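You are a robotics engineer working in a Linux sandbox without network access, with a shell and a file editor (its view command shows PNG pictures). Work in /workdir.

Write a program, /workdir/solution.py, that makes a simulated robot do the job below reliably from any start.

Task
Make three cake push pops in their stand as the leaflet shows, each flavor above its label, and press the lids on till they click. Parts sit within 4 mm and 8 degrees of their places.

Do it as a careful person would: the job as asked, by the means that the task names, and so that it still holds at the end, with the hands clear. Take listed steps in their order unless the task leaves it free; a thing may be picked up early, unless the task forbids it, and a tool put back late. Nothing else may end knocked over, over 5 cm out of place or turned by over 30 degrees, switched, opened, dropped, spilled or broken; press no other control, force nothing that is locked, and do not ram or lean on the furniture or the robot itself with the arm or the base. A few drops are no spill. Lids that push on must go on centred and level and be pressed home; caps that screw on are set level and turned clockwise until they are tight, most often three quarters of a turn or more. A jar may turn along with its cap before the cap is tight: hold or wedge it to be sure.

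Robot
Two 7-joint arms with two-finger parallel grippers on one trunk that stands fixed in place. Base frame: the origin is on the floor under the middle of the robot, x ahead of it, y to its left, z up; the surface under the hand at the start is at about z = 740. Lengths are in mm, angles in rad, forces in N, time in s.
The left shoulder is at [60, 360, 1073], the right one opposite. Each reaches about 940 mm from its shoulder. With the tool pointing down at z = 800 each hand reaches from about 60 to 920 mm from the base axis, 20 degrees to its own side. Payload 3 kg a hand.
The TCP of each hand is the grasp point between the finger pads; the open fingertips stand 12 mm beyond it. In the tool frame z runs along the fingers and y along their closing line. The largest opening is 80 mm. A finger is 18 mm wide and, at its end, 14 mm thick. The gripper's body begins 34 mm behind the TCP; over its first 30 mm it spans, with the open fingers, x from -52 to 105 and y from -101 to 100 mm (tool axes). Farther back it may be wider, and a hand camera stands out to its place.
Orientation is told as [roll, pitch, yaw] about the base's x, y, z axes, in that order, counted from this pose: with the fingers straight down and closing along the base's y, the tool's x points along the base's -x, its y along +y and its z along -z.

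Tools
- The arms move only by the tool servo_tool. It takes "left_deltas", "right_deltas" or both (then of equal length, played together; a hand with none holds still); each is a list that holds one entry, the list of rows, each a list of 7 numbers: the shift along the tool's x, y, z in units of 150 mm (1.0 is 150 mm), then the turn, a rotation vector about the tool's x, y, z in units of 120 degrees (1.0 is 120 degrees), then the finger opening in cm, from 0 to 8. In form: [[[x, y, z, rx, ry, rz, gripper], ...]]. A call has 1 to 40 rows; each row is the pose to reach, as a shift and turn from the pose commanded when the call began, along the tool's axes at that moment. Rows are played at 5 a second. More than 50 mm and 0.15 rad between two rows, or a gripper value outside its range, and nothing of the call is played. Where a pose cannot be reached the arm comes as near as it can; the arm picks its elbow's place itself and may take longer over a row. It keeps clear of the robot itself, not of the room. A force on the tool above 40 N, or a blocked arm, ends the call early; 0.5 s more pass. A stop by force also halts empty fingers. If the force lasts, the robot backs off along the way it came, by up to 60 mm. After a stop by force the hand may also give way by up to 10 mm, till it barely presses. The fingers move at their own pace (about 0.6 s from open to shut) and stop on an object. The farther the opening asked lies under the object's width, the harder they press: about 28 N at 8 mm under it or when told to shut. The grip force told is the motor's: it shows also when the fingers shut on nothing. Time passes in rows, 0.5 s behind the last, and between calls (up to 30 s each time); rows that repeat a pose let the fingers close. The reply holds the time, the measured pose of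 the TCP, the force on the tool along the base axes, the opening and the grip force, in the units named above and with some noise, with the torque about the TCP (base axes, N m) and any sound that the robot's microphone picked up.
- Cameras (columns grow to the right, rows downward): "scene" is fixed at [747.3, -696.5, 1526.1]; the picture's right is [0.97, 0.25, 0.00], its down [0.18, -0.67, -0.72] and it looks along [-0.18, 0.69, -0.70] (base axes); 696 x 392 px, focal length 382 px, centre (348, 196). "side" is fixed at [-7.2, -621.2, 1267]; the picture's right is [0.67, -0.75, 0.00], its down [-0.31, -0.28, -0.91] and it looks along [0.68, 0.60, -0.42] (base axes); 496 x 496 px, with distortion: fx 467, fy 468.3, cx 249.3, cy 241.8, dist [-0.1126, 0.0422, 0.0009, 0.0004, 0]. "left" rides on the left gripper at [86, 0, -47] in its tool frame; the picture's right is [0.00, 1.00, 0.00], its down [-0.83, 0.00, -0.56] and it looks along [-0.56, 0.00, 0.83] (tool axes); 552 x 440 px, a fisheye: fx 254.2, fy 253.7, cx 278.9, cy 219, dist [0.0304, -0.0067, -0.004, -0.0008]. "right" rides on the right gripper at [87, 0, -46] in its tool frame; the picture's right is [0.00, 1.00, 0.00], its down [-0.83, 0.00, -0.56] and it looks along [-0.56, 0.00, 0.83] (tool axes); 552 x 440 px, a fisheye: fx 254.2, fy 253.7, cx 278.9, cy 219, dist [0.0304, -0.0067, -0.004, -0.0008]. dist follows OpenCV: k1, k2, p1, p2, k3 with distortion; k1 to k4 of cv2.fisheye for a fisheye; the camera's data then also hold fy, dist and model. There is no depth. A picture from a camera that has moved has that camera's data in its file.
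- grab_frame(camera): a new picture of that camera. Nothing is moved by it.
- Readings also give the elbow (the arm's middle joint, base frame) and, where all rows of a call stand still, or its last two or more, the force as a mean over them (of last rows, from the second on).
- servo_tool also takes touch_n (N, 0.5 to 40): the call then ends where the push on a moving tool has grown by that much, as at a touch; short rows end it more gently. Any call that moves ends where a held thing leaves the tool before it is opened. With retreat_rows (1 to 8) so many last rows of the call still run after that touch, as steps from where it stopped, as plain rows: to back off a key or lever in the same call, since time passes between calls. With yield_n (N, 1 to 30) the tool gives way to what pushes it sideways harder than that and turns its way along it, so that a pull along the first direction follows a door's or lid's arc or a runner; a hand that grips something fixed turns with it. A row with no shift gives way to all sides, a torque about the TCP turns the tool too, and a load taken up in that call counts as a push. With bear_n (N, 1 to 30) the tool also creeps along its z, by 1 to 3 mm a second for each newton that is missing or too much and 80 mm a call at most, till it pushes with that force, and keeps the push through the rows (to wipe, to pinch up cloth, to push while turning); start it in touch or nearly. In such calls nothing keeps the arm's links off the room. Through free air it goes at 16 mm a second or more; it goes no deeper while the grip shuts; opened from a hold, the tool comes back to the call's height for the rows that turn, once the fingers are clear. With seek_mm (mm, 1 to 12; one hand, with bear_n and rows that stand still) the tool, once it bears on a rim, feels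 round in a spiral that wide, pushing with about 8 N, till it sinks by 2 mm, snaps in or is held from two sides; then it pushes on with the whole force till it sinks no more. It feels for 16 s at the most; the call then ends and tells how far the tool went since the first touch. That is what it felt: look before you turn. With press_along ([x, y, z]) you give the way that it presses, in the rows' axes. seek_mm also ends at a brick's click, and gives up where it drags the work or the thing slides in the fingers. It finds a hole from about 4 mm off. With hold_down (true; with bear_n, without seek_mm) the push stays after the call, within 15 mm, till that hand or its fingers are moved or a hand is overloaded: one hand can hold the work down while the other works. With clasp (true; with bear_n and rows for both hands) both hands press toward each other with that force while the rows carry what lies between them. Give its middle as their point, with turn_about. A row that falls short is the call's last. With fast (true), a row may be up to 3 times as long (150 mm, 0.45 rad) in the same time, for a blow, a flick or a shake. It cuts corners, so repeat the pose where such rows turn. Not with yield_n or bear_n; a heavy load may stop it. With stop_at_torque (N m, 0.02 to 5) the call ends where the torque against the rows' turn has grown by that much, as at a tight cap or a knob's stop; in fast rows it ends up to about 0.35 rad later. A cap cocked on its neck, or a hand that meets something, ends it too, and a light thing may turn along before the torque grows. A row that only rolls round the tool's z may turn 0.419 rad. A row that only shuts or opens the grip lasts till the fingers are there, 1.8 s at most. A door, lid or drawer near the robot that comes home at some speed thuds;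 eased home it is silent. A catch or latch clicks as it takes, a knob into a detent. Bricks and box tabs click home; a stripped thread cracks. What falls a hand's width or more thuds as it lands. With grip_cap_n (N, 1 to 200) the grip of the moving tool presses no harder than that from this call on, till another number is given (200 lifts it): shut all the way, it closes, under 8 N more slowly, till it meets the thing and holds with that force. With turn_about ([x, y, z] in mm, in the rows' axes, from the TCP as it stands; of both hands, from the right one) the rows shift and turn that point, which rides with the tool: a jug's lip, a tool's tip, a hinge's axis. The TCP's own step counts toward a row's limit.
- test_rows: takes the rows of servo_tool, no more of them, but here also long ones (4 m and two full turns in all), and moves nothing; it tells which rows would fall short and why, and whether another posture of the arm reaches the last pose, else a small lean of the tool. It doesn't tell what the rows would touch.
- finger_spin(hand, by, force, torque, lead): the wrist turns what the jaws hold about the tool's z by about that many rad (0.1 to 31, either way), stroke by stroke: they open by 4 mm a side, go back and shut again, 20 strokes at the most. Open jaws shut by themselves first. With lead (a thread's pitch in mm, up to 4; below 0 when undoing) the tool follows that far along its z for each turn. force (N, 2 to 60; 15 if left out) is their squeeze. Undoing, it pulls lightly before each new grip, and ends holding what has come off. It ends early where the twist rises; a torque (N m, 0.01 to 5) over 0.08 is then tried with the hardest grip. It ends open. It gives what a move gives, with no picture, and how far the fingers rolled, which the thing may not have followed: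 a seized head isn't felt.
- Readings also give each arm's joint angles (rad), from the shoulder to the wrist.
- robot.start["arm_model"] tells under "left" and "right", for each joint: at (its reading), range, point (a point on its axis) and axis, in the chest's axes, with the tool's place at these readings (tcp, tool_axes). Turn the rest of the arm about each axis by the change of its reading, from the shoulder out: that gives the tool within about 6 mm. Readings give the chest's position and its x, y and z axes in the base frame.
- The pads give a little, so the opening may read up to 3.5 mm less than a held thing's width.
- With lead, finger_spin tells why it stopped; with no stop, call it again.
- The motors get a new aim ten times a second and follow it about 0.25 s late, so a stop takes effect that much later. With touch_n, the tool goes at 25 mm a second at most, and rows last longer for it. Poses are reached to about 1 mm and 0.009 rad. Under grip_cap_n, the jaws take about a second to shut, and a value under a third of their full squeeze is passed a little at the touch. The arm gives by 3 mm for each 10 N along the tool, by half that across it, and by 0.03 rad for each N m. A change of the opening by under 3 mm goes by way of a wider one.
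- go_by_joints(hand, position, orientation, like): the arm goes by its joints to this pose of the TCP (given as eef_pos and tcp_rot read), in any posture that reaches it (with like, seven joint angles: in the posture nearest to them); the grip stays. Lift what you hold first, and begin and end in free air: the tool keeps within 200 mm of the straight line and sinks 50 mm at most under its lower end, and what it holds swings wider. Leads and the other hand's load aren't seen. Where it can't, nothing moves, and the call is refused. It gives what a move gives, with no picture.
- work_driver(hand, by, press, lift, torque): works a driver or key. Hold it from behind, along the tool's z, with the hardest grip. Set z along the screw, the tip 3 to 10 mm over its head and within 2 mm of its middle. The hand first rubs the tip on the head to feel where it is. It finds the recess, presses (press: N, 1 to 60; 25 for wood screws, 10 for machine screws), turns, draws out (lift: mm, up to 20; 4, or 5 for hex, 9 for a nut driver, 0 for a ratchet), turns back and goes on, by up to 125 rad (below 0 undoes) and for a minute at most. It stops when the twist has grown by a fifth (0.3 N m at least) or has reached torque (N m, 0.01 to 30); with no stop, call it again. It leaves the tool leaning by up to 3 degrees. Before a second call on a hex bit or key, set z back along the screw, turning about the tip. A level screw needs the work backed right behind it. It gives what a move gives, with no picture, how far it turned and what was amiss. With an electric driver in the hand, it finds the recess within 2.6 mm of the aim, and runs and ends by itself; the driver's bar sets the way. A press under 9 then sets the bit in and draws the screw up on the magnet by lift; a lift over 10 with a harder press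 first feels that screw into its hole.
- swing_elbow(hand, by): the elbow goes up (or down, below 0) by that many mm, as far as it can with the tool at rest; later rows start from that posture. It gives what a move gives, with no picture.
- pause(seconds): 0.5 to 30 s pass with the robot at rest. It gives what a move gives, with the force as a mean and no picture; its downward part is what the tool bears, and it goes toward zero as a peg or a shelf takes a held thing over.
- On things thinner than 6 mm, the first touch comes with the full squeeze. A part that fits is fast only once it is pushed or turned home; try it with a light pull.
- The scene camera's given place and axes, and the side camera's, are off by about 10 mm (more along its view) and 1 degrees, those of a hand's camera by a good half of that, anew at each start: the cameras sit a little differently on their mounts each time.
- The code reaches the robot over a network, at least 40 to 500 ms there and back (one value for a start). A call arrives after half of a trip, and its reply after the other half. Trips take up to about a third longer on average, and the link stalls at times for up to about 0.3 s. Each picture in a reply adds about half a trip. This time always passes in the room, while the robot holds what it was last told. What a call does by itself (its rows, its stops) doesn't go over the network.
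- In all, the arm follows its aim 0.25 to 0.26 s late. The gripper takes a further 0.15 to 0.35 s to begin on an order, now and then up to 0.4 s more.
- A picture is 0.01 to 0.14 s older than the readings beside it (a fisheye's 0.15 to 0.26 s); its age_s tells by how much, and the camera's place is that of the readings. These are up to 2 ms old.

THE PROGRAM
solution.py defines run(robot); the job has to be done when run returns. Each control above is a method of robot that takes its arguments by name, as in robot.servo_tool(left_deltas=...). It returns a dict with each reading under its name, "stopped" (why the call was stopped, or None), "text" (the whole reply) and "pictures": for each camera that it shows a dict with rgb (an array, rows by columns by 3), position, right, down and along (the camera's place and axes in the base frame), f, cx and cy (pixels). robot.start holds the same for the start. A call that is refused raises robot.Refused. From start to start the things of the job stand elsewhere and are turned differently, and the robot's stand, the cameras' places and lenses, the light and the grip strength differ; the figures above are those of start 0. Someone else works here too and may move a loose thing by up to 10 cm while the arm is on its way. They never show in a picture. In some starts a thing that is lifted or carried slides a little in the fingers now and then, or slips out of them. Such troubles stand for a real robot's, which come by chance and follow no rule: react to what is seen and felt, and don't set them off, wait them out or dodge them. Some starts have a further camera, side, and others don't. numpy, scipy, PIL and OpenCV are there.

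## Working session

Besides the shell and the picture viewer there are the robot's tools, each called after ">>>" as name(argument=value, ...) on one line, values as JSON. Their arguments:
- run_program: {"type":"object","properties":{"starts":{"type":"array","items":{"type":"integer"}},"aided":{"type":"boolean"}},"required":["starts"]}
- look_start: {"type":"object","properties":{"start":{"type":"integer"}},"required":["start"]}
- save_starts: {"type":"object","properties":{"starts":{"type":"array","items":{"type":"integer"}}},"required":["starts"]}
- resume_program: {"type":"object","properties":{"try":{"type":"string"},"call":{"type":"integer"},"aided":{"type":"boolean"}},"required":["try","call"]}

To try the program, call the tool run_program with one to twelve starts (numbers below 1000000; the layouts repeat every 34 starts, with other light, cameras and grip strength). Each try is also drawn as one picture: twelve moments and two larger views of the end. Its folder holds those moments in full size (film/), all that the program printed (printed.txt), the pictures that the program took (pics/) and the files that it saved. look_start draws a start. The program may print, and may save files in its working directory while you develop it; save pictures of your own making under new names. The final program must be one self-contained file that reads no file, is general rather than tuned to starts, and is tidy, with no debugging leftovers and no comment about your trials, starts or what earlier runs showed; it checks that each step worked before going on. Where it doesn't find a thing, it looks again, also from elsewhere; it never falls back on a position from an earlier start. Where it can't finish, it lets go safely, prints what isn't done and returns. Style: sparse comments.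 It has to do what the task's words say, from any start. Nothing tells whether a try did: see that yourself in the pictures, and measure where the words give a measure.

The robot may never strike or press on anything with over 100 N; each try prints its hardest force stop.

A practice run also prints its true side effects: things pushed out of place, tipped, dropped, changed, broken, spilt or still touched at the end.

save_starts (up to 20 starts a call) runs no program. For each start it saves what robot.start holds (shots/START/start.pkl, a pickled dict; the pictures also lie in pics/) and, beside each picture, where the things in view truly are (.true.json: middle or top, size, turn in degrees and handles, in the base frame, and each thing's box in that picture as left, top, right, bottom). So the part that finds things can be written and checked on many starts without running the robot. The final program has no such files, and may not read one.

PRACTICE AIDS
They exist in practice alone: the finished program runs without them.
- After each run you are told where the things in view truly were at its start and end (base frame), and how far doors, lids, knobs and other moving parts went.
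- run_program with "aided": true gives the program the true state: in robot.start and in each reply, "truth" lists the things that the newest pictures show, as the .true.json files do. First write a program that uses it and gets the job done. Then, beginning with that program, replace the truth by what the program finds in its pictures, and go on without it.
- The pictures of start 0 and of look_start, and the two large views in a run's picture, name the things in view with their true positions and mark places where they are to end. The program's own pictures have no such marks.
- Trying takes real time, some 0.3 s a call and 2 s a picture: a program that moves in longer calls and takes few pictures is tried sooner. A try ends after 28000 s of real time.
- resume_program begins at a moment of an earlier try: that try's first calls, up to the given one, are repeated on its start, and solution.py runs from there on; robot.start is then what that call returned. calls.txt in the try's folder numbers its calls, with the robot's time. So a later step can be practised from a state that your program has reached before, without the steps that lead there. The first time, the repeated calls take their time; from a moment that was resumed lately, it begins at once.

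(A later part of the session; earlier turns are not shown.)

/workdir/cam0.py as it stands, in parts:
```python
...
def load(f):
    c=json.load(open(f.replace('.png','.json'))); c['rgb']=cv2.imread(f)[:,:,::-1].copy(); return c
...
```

View /workdir/v/a.png

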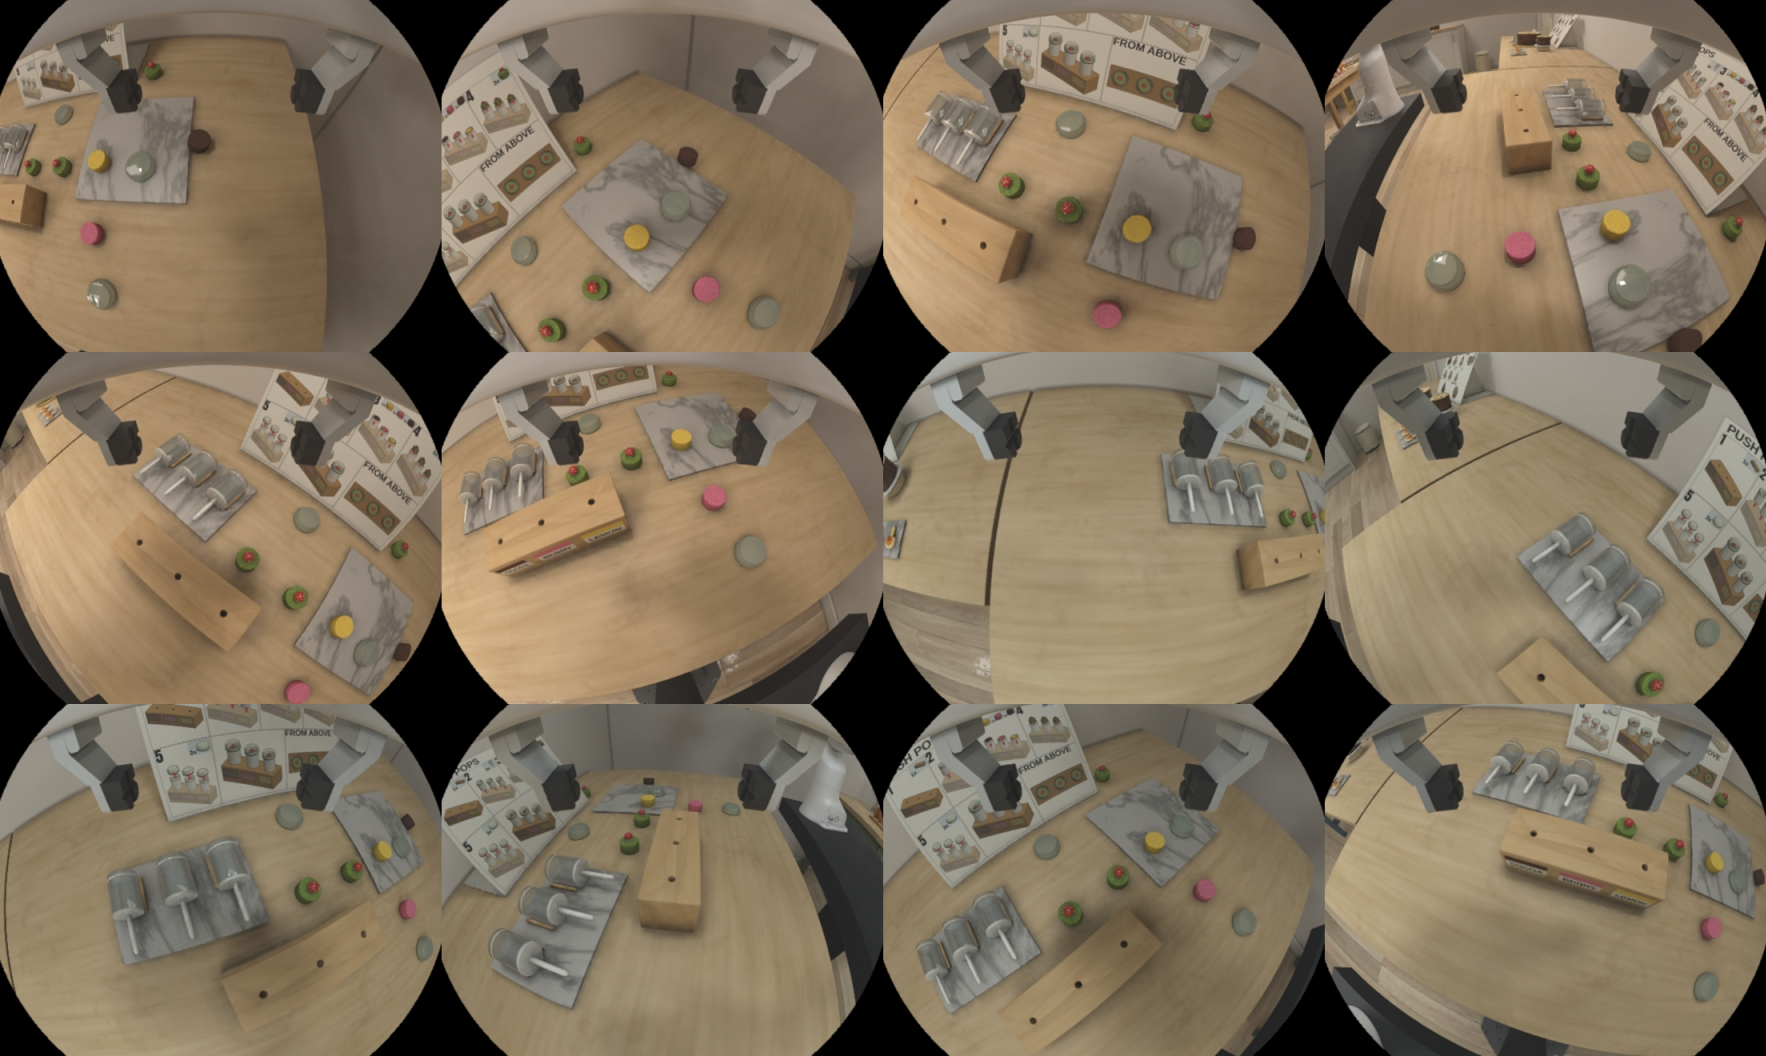

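```bash
cd /workdir && ls -la && cat lib1.py && cat cam0.py && cat tr.py && cat up.py && cat solution.py
```

```text
total 56
drwxr-xr-x  7 agent agent 4096 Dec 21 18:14 .
drwxr-xr-x 22 root  root  4096 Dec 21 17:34 ..
-rw-r--r--  1 agent agent 1041 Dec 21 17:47 cam0.py
-rw-r--r--  1 agent agent 1342 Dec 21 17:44 lib0.py
-rw-r--r--  1 agent agent 2336 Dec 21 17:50 lib1.py
drwxr-xr-x  2 agent agent 4096 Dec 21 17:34 pics
drwxr-xr-x 19 agent agent 4096 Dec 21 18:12 runs
drwxr-xr-x 36 agent agent 4096 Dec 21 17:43 shots
-rw-r--r--  1 agent agent 3040 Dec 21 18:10 solution.py
drwxr-xr-x  3 agent agent 4096 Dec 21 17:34 start0
-rw-r--r--  1 agent agent  426 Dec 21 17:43 tr.py
-rw-r--r--  1 agent agent  699 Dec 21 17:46 up.py
drwxr-xr-x  2 agent agent 4096 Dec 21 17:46 v
import numpy as np, cv2
from scipy.spatial.transform import Rotation as Rot
R0=np.diag([-1.,1,-1]); D=np.radians
def rot(r): return Rot.from_euler('xyz',r).as_matrix()@R0
def P6(p,pitch=0,yaw=0): return np.r_[p,0,D(pitch),D(yaw)]
class Bot:
    def __init__(s,robot):
        s.r=robot; s.last=dict(robot.start); s.grip={h:min(80.,robot.start[h+'_gripper_width']) if robot.start[h+'_gripper_force']<3 else 0 for h in('left','right')}
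        s.cmd={h:s.pose(h) for h in('left','right')}
    def pose(s,h): return np.r_[s.last[h+'_eef_pos'],s.last[h+'_tcp_rot']]
    def upd(s,r):
        s.last.update(r); return r
    def rows(s,h,way,step=40,hold=1):
        a=s.cmd[h]; out=[]; cur=a
        for b in way:
            w=Rot.from_matrix(rot(cur[3:]).T@rot(b[3:])).magnitude()
            n=int(max(1,np.ceil(np.linalg.norm((b-cur)[:3])/step),np.ceil(np.linalg.norm((b-cur)[3:])/0.13)))
            out+=[cur+(b-cur)*k/n for k in range(1,n+1)]; cur=b
        return out+[cur]*hold
    def enc(s,h,ps):
        a=s.cmd[h]; Ra=rot(a[3:])
        return [list(Ra.T@(p[:3]-a[:3])/150)+list(Rot.from_matrix(Ra.T@rot(p[3:])).as_rotvec()/D(120))+[s.grip[h]/10] for p in ps]
    def move(s,h,*way,g=None,step=40,hold=1,**kw):
        if g is not None: s.grip[h]=g
        ps=s.rows(h,way or [s.cmd[h]],step,hold)
        while ps:
            c,ps=ps[:40],ps[40:]
            r=s.upd(s.r.servo_tool(**{h+'_deltas':[s.enc(h,c)]},**kw))
            s.cmd[h]=c[-1]
            if r['stopped']:
                m=s.pose(h); m[5]+=np.round((c[-1][5]-m[5])/2/np.pi)*2*np.pi; s.cmd[h]=m; break
        m=s.pose(h); t=c[-1]
        print('%.0f'%r['time'],h[0],'to',t[:3].round(1),np.degrees(t[3:]).round(),'err',(m-t)[:3].round(1),np.degrees(Rot.from_matrix(rot(m[3:])@rot(t[3:]).T).magnitude()).round(1),'F',r[h+'_force'],'w',r[h+'_gripper_width'],r[h+'_gripper_force'],'q',np.round(r[h+'_joint angles'],1).tolist(),r['stopped'] or '',[l for l in r['text'].split('\n') if 'sound' in l or 'click' in l] or '')
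        return r
    def by(s,h,d,**kw): return s.move(h,s.cmd[h]+np.r_[d,0,0,0],**kw)
    def pic(s,c,show=None):
        r=s.r.grab_frame(camera=c)
        T=r.get('truth',[]); T=T['things'] if isinstance(T,dict) else T
        if show: print('   truth',[(t['centre'],t['yaw'],t['tilt']) for t in T if show in t['name']])
        return T
import numpy as np, cv2, json
def load(f):
    c=json.load(open(f.replace('.png','.json'))); c['rgb']=cv2.imread(f)[:,:,::-1].copy(); return c
def proj(c,P):
    R=np.array([c['right'],c['down'],c['along']]); Q=(np.asarray(P,float)-c['position'])@R.T
    r=np.hypot(Q[...,0],Q[...,1])+1e-9; t=np.arctan2(r,Q[...,2]); k=c['dist']; t2=t*t
    d=t*(1+t2*(k[0]+t2*(k[1]+t2*(k[2]+t2*k[3]))))/r
    return np.stack([c['cx']+c['f']*d*Q[...,0],c['cy']+c['fy']*d*Q[...,1]],-1)
def ortho(c,o,yaw,w,h,s):
    a=np.radians(yaw); e=np.array([np.cos(a),np.sin(a),0]); f=np.array([np.sin(a),-np.cos(a),0])
    u,v=np.meshgrid(np.arange(-w,w,1/s),np.arange(-h,h,1/s))
    p=proj(c,np.array(o)+u[...,None]*e+v[...,None]*f).astype(np.float32)
    im=cv2.remap(c['rgb'],p[...,0],p[...,1],cv2.INTER_CUBIC)[:,:,::-1].copy()
    for x in range(-w//10*10,w,10): cv2.line(im,(int((x+w)*s),0),(int((x+w)*s),20 if x else 2*h*s),(0,0,255),1)
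    for y in range(-h//10*10,h,10): cv2.line(im,(0,int((y+h)*s)),(20 if y else 2*w*s,int((y+h)*s)),(0,0,255),1)
    return im
import json,glob,sys
def truth(s):
    out={}
    for f in sorted(glob.glob(f'shots/{s}/pics/*.true.json')):
        for t in json.load(open(f))['things']:
            out[(t['name'],tuple(t['centre']))]=t
    return list(out.values())
if __name__=='__main__':
    for s in sys.argv[1:]:
        print('--',s)
        for t in sorted(truth(s),key=lambda t:t['name']):
            print({k:v for k,v in t.items() if k!='box'})
import cv2,sys,numpy as np
# usage: up.py out scale rot files...
out=sys.argv[1]; sc=float(sys.argv[2]); rot=int(sys.argv[3]); ims=[]
for f in sys.argv[4:]:
    crop=None
    if ':' in f: f,c=f.split(':'); crop=list(map(int,c.split(',')))
    i=cv2.imread(f)
    if crop: i=i[crop[1]:crop[3],crop[0]:crop[2]]
    if rot: i=i[::-1,::-1]
    ims.append(cv2.resize(i,None,fx=sc,fy=sc,interpolation=cv2.INTER_CUBIC))
H=max(i.shape[0] for i in ims);W=max(i.shape[1] for i in ims)
ims=[cv2.copyMakeBorder(i,0,H-i.shape[0],0,W-i.shape[1],0) for i in ims]
n=max(1,min(len(ims),2000//W))
while len(ims)%n: ims.append(ims[0]*0)
cv2.imwrite(out,np.vstack([np.hstack(ims[k:k+n]) for k in range(0,len(ims),n)]))
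import numpy as np, cv2
from scipy.spatial.transform import Rotation as Rot
R0=np.diag([-1.,1,-1]); D=np.radians
def rot(r): return Rot.from_euler('xyz',r).as_matrix()@R0
def P6(p,pitch=0,yaw=0): return np.r_[p,0,D(pitch),D(yaw)]
class Bot:
    def __init__(s,robot):
        s.r=robot; s.last=dict(robot.start); s.grip={h:min(80.,robot.start[h+'_gripper_width']) if robot.start[h+'_gripper_force']<3 else 0 for h in('left','right')}
        s.cmd={h:s.pose(h) for h in('left','right')}
    def pose(s,h): return np.r_[s.last[h+'_eef_pos'],s.last[h+'_tcp_rot']]
    def upd(s,r):
        s.last.update(r); return r
    def rows(s,h,way,step=40,hold=1):
        a=s.cmd[h]; out=[]; cur=a
        for b in way:
            w=Rot.from_matrix(rot(cur[3:]).T@rot(b[3:])).magnitude()
            n=int(max(1,np.ceil(np.linalg.norm((b-cur)[:3])/step),np.ceil(np.linalg.norm((b-cur)[3:])/0.13)))
            out+=[cur+(b-cur)*k/n for k in range(1,n+1)]; cur=b
        return out+[cur]*hold
    def enc(s,h,ps):
        a=s.cmd[h]; Ra=rot(a[3:])
        return [list(Ra.T@(p[:3]-a[:3])/150)+list(Rot.from_matrix(Ra.T@rot(p[3:])).as_rotvec()/D(120))+[s.grip[h]/10] for p in ps]
    def move(s,h,*way,g=None,step=40,hold=1,**kw):
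        if g is not None: s.grip[h]=g
        ps=s.rows(h,way or [s.cmd[h]],step,hold)
        while ps:
            c,ps=ps[:40],ps[40:]
            r=s.upd(s.r.servo_tool(**{h+'_deltas':[s.enc(h,c)]},**kw))
            s.cmd[h]=c[-1]
            if r['stopped']:
                m=s.pose(h); m[5]+=np.round((c[-1][5]-m[5])/2/np.pi)*2*np.pi; s.cmd[h]=m; break
        m=s.pose(h); t=c[-1]
        print('%.0f'%r['time'],h[0],'to',t[:3].round(1),np.degrees(t[3:]).round(),'err',(m-t)[:3].round(1),np.degrees(Rot.from_matrix(rot(m[3:])@rot(t[3:]).T).magnitude()).round(1),'F',r[h+'_force'],'w',r[h+'_gripper_width'],r[h+'_gripper_force'],'q',np.round(r[h+'_joint angles'],1).tolist(),r['stopped'] or '',[l for l in r['text'].split('\n') if 'sound' in l or 'click' in l] or '')
        return r
    def by(s,h,d,**kw): return s.move(h,s.cmd[h]+np.r_[d,0,0,0],**kw)
    def pic(s,c,show=None):
        r=s.r.grab_frame(camera=c)
        T=r.get('truth',[]); T=T['things'] if isinstance(T,dict) else T
        if show: print('   truth',[(t['centre'],t['yaw'],t['tilt']) for t in T if show in t['name']])
        return T
import pickle
def run(robot):
    b=Bot(robot); log=[]
    def shot(h,tag):
        r=robot.grab_frame(camera=h); p=dict(r['pictures'][h]); p['png']=cv2.imencode('.png',p.pop('rgb'))[1]
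        log.append(dict(hand=h,tag=tag,pic=p,truth=r['truth'],pose=b.pose(h),width=b.last[h+'_gripper_width']))
    b.move('left',P6([380,480,1080],0,20))
    for h,s in(('right',-1),('left',1)):
        for x,y,z,pitch,yaw in ((600,450,1020,15,0),(640,230,1040,0,50),(700,150,1000,15,-20),(560,250,980,-10,-80),(620,-30,1040,10,-40),(480,100,1000,15,20)):
            b.move(h,P6([x,s*y,z],pitch,s*yaw),hold=2); shot(h,'survey')
        b.move(h,P6([380,s*480,1080],0,s*20))
    pickle.dump(log,open('log.pkl','wb'))
```

```bash
cd /workdir && ls runs && ls runs/008_start0 runs/008_start0/pics shots/0 shots/0/pics && python3 -c "
import pickle
s=pickle.load(open('shots/0/start.pkl','rb'))
for k,v in s.items():
    if k=='pictures':
        for c,p in v.items(): print(c,{a:(b if a!='rgb' else b.shape) for a,b in p.items()})
    else: print(k,v)
"
```

```text
002_start1
004_start0
005_start0
006_start0
007_start0
008_start0
008_start1
008_start10
008_start11
008_start2
008_start3
008_start4
008_start5
008_start6
008_start7
008_start8
008_start9
runs/008_start0:
calls.txt
film
film.png
log.pkl
pics
printed.txt
solution.py

runs/008_start0/pics:
000_left.json
000_left.png
000_right.json
000_right.png
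000_scene.json
000_scene.png
000_side.json
000_side.png
003_right.json
003_right.png
006_right.json
006_right.png
009_right.json
009_right.png
011_right.json
011_right.png
014_right.json
014_right.png
016_right.json
016_right.png
020_left.json
020_left.png
023_left.json
023_left.png
025_left.json
025_left.png
028_left.json
028_left.png
030_left.json
030_left.png
033_left.json
033_left.png

shots/0:
pics
start.pkl

shots/0/pics:
000_left.json
000_left.png
000_left.true.json
000_right.json
000_right.png
000_right.true.json
000_scene.json
000_scene.png
000_scene.true.json
000_side.json
000_side.png
000_side.true.json
stopped None
text time: 0.0
left_eef_pos: [533.4, 302.3, 1040.4]
left_tcp_rot: [0.0, 0.0, 0.0]
left_force: [0.3, -0.2, -0.3]
left_torque: [0.02, -0.02, 0.0]
left_gripper_width: 80.1
left_gripper_force: 0.2
left_joint angles: [0.04, -0.175, 0.079, 2.351, 0.017, 0.965, 0.11]
left_elbow: [86.9, 349.7, 1397.7]
right_eef_pos: [564.8, -180.8, 1070.7]
right_tcp_rot: [0.0, 0.0, 0.0]
right_force: [0.4, 0.4, 0.4]
right_torque: [0.0, 0.01, -0.01]
right_gripper_width: 80.2
right_gripper_force: 0.1
right_joint angles: [0.22, -0.035, 0.12, 2.11, 0.005, 1.065, 0.337]
right_elbow: [131.5, -335.3, 1391.3]
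chest position: [-0.0, -0.2, 1073.0]
chest axes: [[1.0, 0.0004, 0.0], [-0.0004, 1.0, 0.0], [0.0, 0.0, 1.0]]
time 0.0
left_eef_pos [533.4, 302.3, 1040.4]
left_tcp_rot [0.0, 0.0, 0.0]
left_force [0.3, -0.2, -0.3]
left_torque [0.02, -0.02, 0.0]
left_gripper_width 80.1
left_gripper_force 0.2
left_joint angles [0.04, -0.175, 0.079, 2.351, 0.017, 0.965, 0.11]
left_elbow [86.9, 349.7, 1397.7]
right_eef_pos [564.8, -180.8, 1070.7]
right_tcp_rot [0.0, 0.0, 0.0]
right_force [0.4, 0.4, 0.4]
right_torque [0.0, 0.01, -0.01]
right_gripper_width 80.2
right_gripper_force 0.1
right_joint angles [0.22, -0.035, 0.12, 2.11, 0.005, 1.065, 0.337]
right_elbow [131.5, -335.3, 1391.3]
chest position [-0.0, -0.2, 1073.0]
chest axes [[1.0, 0.0004, 0.0], [-0.0004, 1.0, 0.0], [0.0, 0.0, 1.0]]
scene {'position': array([ 747.3, -696.5, 1526.1]), 'right': array([0.9671, 0.2544, 0.    ]), 'down': array([ 0.1771, -0.6731, -0.718 ]), 'along': array([-0.1827,  0.6944, -0.696 ]), 'f': 382.3, 'cx': 348.0, 'cy': 196.0, 'age_s': 0.103, 'rgb': (392, 696, 3)}
right {'position': array([ 477.3, -180.4, 1117.4]), 'right': array([-1.3e-03,  1.0e+00,  6.0e-04]), 'down': array([8.270e-01, 7.000e-04, 5.621e-01]), 'along': array([ 0.5621,  0.0013, -0.827 ]), 'f': 254.2, 'cx': 278.9, 'cy': 219.0, 'fy': 253.7, 'dist': array([ 0.0304, -0.0067, -0.004 , -0.0008]), 'model': 'fisheye', 'age_s': 0.22, 'rgb': (440, 552, 3)}
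left {'position': array([ 446.4,  301.5, 1088.4]), 'right': array([-0.0011,  1.    ,  0.0011]), 'down': array([8.270e-01, 3.000e-04, 5.622e-01]), 'along': array([ 0.5622,  0.0015, -0.827 ]), 'f': 254.2, 'cx': 278.9, 'cy': 219.0, 'fy': 253.7, 'dist': array([ 0.0304, -0.0067, -0.004 , -0.0008]), 'model': 'fisheye', 'age_s': 0.187, 'rgb': (440, 552, 3)}
side {'position': array([  -7.2, -621.2, 1267. ]), 'right': array([ 0.6652, -0.7467,  0.    ]), 'down': array([-0.3111, -0.2772, -0.909 ]), 'along': array([ 0.6788,  0.6047, -0.4167]), 'f': 467.0, 'cx': 249.3, 'cy': 241.8, 'fy': 468.3, 'dist': array([-0.1126,  0.0422,  0.0009,  0.0004,  0.    ]), 'model': 'radial', 'age_s': 0.053, 'rgb': (496, 496, 3)}
arm_model {'left': {'at': [0.04049, -0.17471, 0.07924, 2.35131, 0.01676, 0.96447, 0.10943], 'range': [[-2.86234, 2.86234], [-1.72788, 1.72788], [-2.86234, 2.86234], [0.10472, 3.03687], [-2.86234, 2.86234], [-0.57596, 3.12414], [-3.64774, 2.07694]], 'point': [[60.0, 360.0, 0.0], [60.0, 360.0, 0.0], [5.1, 362.2, 311.2], [85.8, 352.4, 325.5], [446.1, 311.6, 174.4], [446.1, 311.6, 174.4], [533.5, 302.0, 67.4]], 'axis': [[0.0, 0.0, -1.0], [0.0405, 0.9992, 0.0], [0.1736, -0.007, -0.9848], [0.1182, 0.9929, 0.0137], [-0.8169, 0.0894, 0.5699], [0.1087, 0.9941, 0.0], [0.0, 0.0, 1.0]], 'slides': [False, False, False, False, False, False, False], 'tcp': [533.5, 302.0, -32.6], 'tool_axes': [[-1.0, -0.0004, 0.0], [-0.0004, 1.0, 0.0], [0.0, 0.0, -1.0]]}, 'right': {'at': [0.21921, -0.03421, 0.12008, 2.11098, 0.00471, 1.06483, 0.33667], 'range': [[-2.86234, 2.86234], [-1.72788, 1.72788], [-2.86234, 2.86234], [0.10472, 3.03687], [-2.86234, 2.86234], [-0.57596, 3.12414], [-3.64774, 2.07694]], 'point': [[60.0, -360.0, 0.0], [60.0, -360.0, 0.0], [49.4, -362.4, 315.8], [127.2, -334.9, 318.6], [481.8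, -210.2, 204.6], [481.8, -210.2, 204.6], [564.8, -181.1, 97.6]], 'axis': [[0.0, 0.0, 1.0], [-0.2175, 0.9761, 0.0], [-0.0335, -0.0075, 0.9994], [-0.3329, 0.943, -0.0041], [0.8254, 0.2893, -0.4848], [-0.3307, 0.9437, 0.0], [0.0, -0.0001, -1.0]], 'slides': [False, False, False, False, False, False, False], 'tcp': [564.8, -181.1, -2.4], 'tool_axes': [[-1.0, -0.0005, 0.0], [-0.0005, 1.0, -0.0001], [0.0, -0.0001, -1.0]]}}
```

View /workdir/start0/pics/000_scene.png

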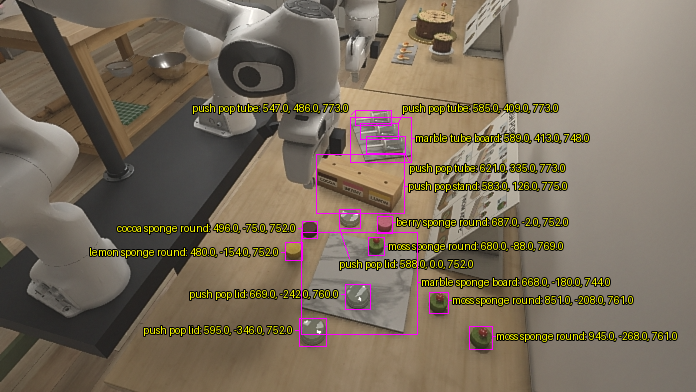

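```bash
cd /workdir && python3 tr.py 0 && python3 up.py v/a.png 1 0 runs/008_start0/pics/003_right.png runs/008_start0/pics/006_right.png runs/008_start0/pics/009_right.png runs/008_start0/pics/011_right.png runs/008_start0/pics/014_right.png runs/008_start0/pics/016_right.png runs/008_start0/pics/020_left.png runs/008_start0/pics/023_left.png runs/008_start0/pics/025_left.png runs/008_start0/pics/028_left.png runs/008_start0/pics/030_left.png runs/008_start0/pics/033_left.png; ls runs/00[4567]_start0/pics
```

```text
-- 0
{'name': 'berry sponge round', 'centre': [687.0, -2.0, 752.0], 'size': [41.0, 41.0, 25.0], 'yaw': -84.0, 'tilt': 0, 'foot_top_z': [740.0, 765.0]}
{'name': 'cocoa sponge round', 'centre': [496.0, -75.0, 752.0], 'size': [41.0, 41.0, 25.0], 'yaw': 77.0, 'tilt': 0, 'foot_top_z': [740.0, 765.0]}
{'name': 'lemon sponge round', 'centre': [480.0, -154.0, 752.0], 'size': [41.0, 41.0, 25.0], 'yaw': -150.0, 'tilt': 0, 'foot_top_z': [740.0, 765.0]}
{'name': 'marble sponge board', 'centre': [668.0, -180.0, 744.0], 'size': [235.0, 235.0, 8.0], 'yaw': -90.0, 'tilt': 0, 'foot_top_z': [740.0, 748.0]}
{'name': 'marble tube board', 'centre': [589.0, 413.0, 748.0], 'size': [245.0, 160.0, 16.0], 'yaw': -64.0, 'tilt': 0, 'foot_top_z': [740.0, 756.0]}
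{'name': 'moss sponge round', 'centre': [851.0, -208.0, 761.0], 'size': [41.0, 41.0, 43.0], 'yaw': 16.0, 'tilt': 0, 'foot_top_z': [740.0, 783.0]}
{'name': 'moss sponge round', 'centre': [945.0, -268.0, 761.0], 'size': [41.0, 41.0, 43.0], 'yaw': -108.0, 'tilt': 0, 'foot_top_z': [740.0, 783.0]}
{'name': 'moss sponge round', 'centre': [680.0, -88.0, 769.0], 'size': [41.0, 41.0, 43.0], 'yaw': 32.0, 'tilt': 0, 'foot_top_z': [748.0, 791.0]}
{'name': 'push pop lid', 'centre': [595.0, -346.0, 752.0], 'size': [58.0, 58.0, 24.0], 'yaw': -133.0, 'tilt': 0, 'foot_top_z': [740.0, 763.0]}
{'name': 'push pop lid', 'centre': [588.0, 0.0, 752.0], 'size': [58.0, 58.0, 24.0], 'yaw': -45.0, 'tilt': 0, 'foot_top_z': [740.0, 763.0]}
{'name': 'push pop lid', 'centre': [669.0, -242.0, 760.0], 'size': [58.0, 58.0, 24.0], 'yaw': 128.0, 'tilt': 0, 'foot_top_z': [748.0, 771.0]}
{'name': 'push pop stand', 'centre': [583.0, 126.0, 775.0], 'size': [250.0, 80.0, 70.0], 'yaw': -13.0, 'tilt': 0, 'foot_top_z': [740.0, 810.0]}
{'name': 'push pop tube', 'centre': [621.0, 335.0, 773.0], 'size': [50.0, 50.0, 128.0], 'yaw': -64.0, 'tilt': 90, 'foot_top_z': [746.0, 800.0]}
{'name': 'push pop tube', 'centre': [585.0, 409.0, 773.0], 'size': [50.0, 50.0, 128.0], 'yaw': -64.0, 'tilt': 90, 'foot_top_z': [746.0, 800.0]}
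{'name': 'push pop tube', 'centre': [547.0, 486.0, 773.0], 'size': [50.0, 50.0, 128.0], 'yaw': -64.0, 'tilt': 90, 'foot_top_z': [746.0, 800.0]}
runs/004_start0/pics:
000_left.json
000_left.png
000_right.json
000_right.png
000_scene.json
000_scene.png
000_side.json
000_side.png
003_left.json
003_left.png
006_left.json
006_left.png
009_left.json
009_left.png
013_left.json
013_left.png
019_right.json
019_right.png
021_right.json
021_right.png
025_right.json
025_right.png

runs/005_start0/pics:
000_left.json
000_left.png
000_right.json
000_right.png
000_scene.json
000_scene.png
000_side.json
000_side.png
004_left.json
004_left.png
007_left.json
007_left.png
011_left.json
011_left.png
014_left.json
014_left.png
015_side.json
015_side.png
017_left.json
017_left.png
020_left.json
020_left.png
024_left.json
024_left.png
027_left.json
027_left.png
031_left.json
031_left.png
034_left.json
034_left.png
035_side.json
035_side.png
037_left.json
037_left.png
040_left.json
040_left.png
049_left.json
049_left.png
051_left.json
051_left.png
054_left.json
054_left.png
056_left.json
056_left.png
060_left.json
060_left.png
064_left.json
064_left.png
067_left.json
067_left.png
068_side.json
068_side.png
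070_left.json
070_left.png
073_left.json
073_left.png

runs/006_start0/pics:
078_right.json
078_right.png
082_right.json
082_right.png
086_right.json
086_right.png
088_right.json
088_right.png
090_right.json
090_right.png
092_right.json
092_right.png
095_right.json
095_right.png
098_right.json
098_right.png
102_right.json
102_right.png
104_right.json
104_right.png
107_right.json
107_right.png
109_right.json
109_right.png
111_right.json
111_right.png
115_right.json
115_right.png
119_right.json
119_right.png
121_right.json
121_right.png
123_right.json
123_right.png
125_right.json
125_right.png
128_right.json
128_right.png
131_right.json
131_right.png
135_right.json
135_right.png
137_right.json
137_right.png
139_right.json
139_right.png
141_right.json
141_right.png
144_right.json
144_right.png
147_right.json
147_right.png
151_right.json
151_right.png
154_right.json
154_right.png
172_right.json
172_right.png
174_right.json
174_right.png
175_scene.json
175_scene.png
177_right.json
177_right.png
179_right.json
179_right.png
183_right.json
183_right.png
186_right.json
186_right.png
190_right.json
190_right.png
193_right.json
193_right.png
195_right.json
195_right.png
197_right.json
197_right.png
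199_right.json
199_right.png
202_right.json
202_right.png
205_right.json
205_right.png
208_right.json
208_right.png
221_right.json
221_right.png
224_right.json
224_right.png
226_right.json
226_right.png

runs/007_start0/pics:
227_right.json
227_right.png
241_right.json
241_right.png
245_right.json
245_right.png
247_right.json
247_right.png
249_right.json
249_right.png
251_right.json
251_right.png
253_right.json
253_right.png
255_right.json
255_right.png
257_right.json
257_right.png
261_right.json
261_right.png
263_right.json
263_right.png
266_right.json
266_right.png
```

View /workdir/v/a.png

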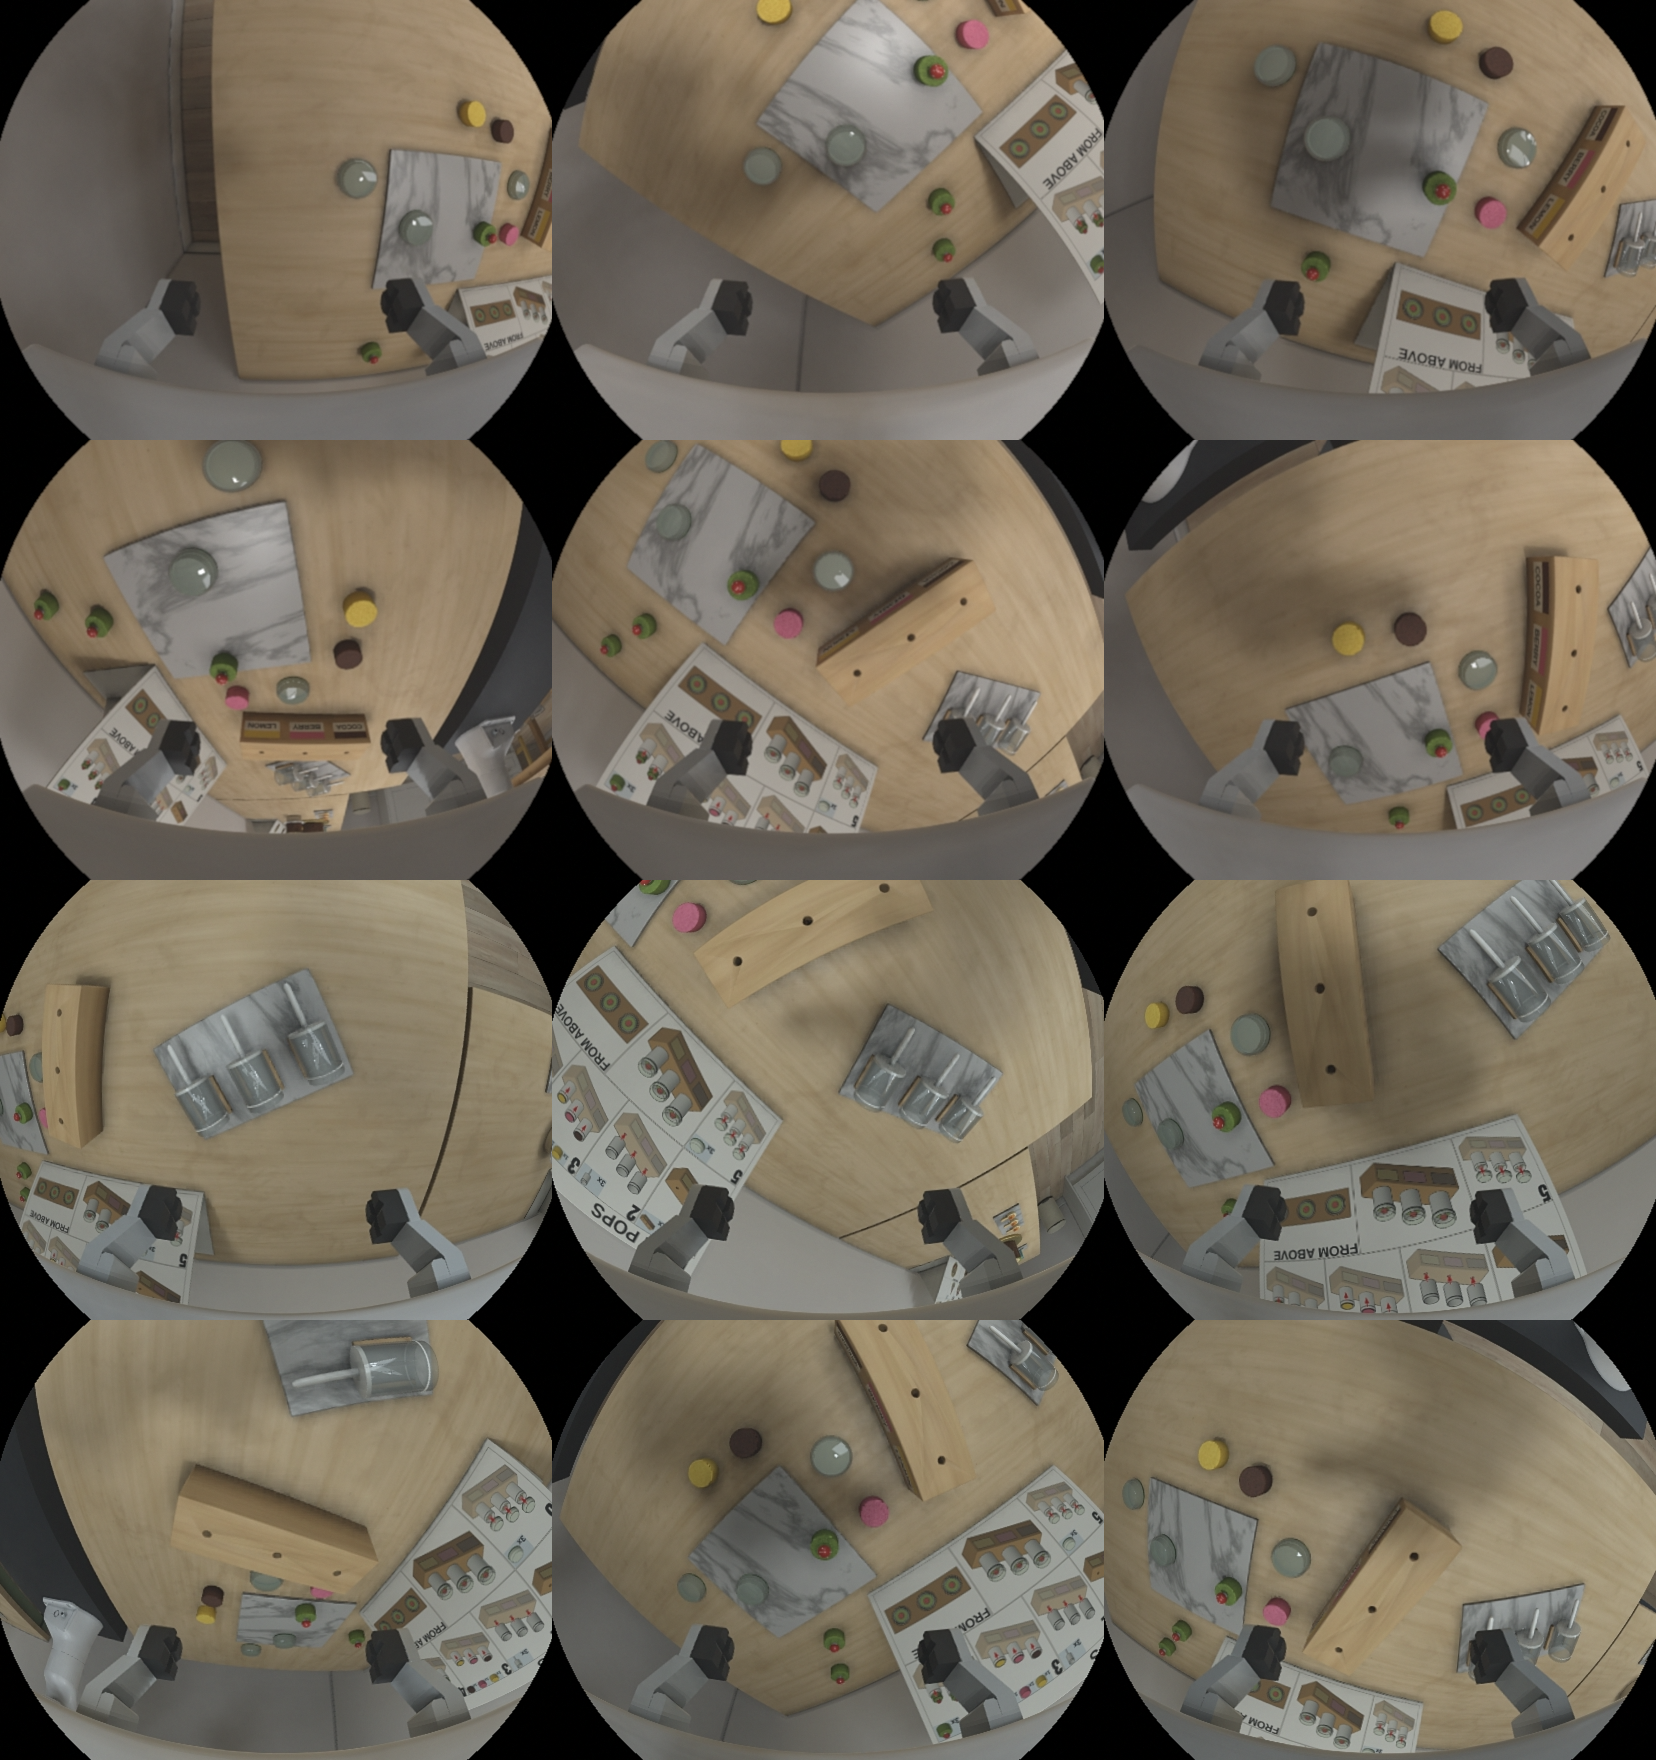

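```bash
cd /workdir && python3 up.py v/a.png 1.2 0 runs/005_start0/pics/007_left.png runs/005_start0/pics/011_left.png runs/005_start0/pics/017_left.png runs/006_start0/pics/086_right.png runs/006_start0/pics/141_right.png runs/006_start0/pics/144_right.png runs/006_start0/pics/205_right.png runs/006_start0/pics/208_right.png runs/006_start0/pics/226_right.png
```

```text
(no output)
```

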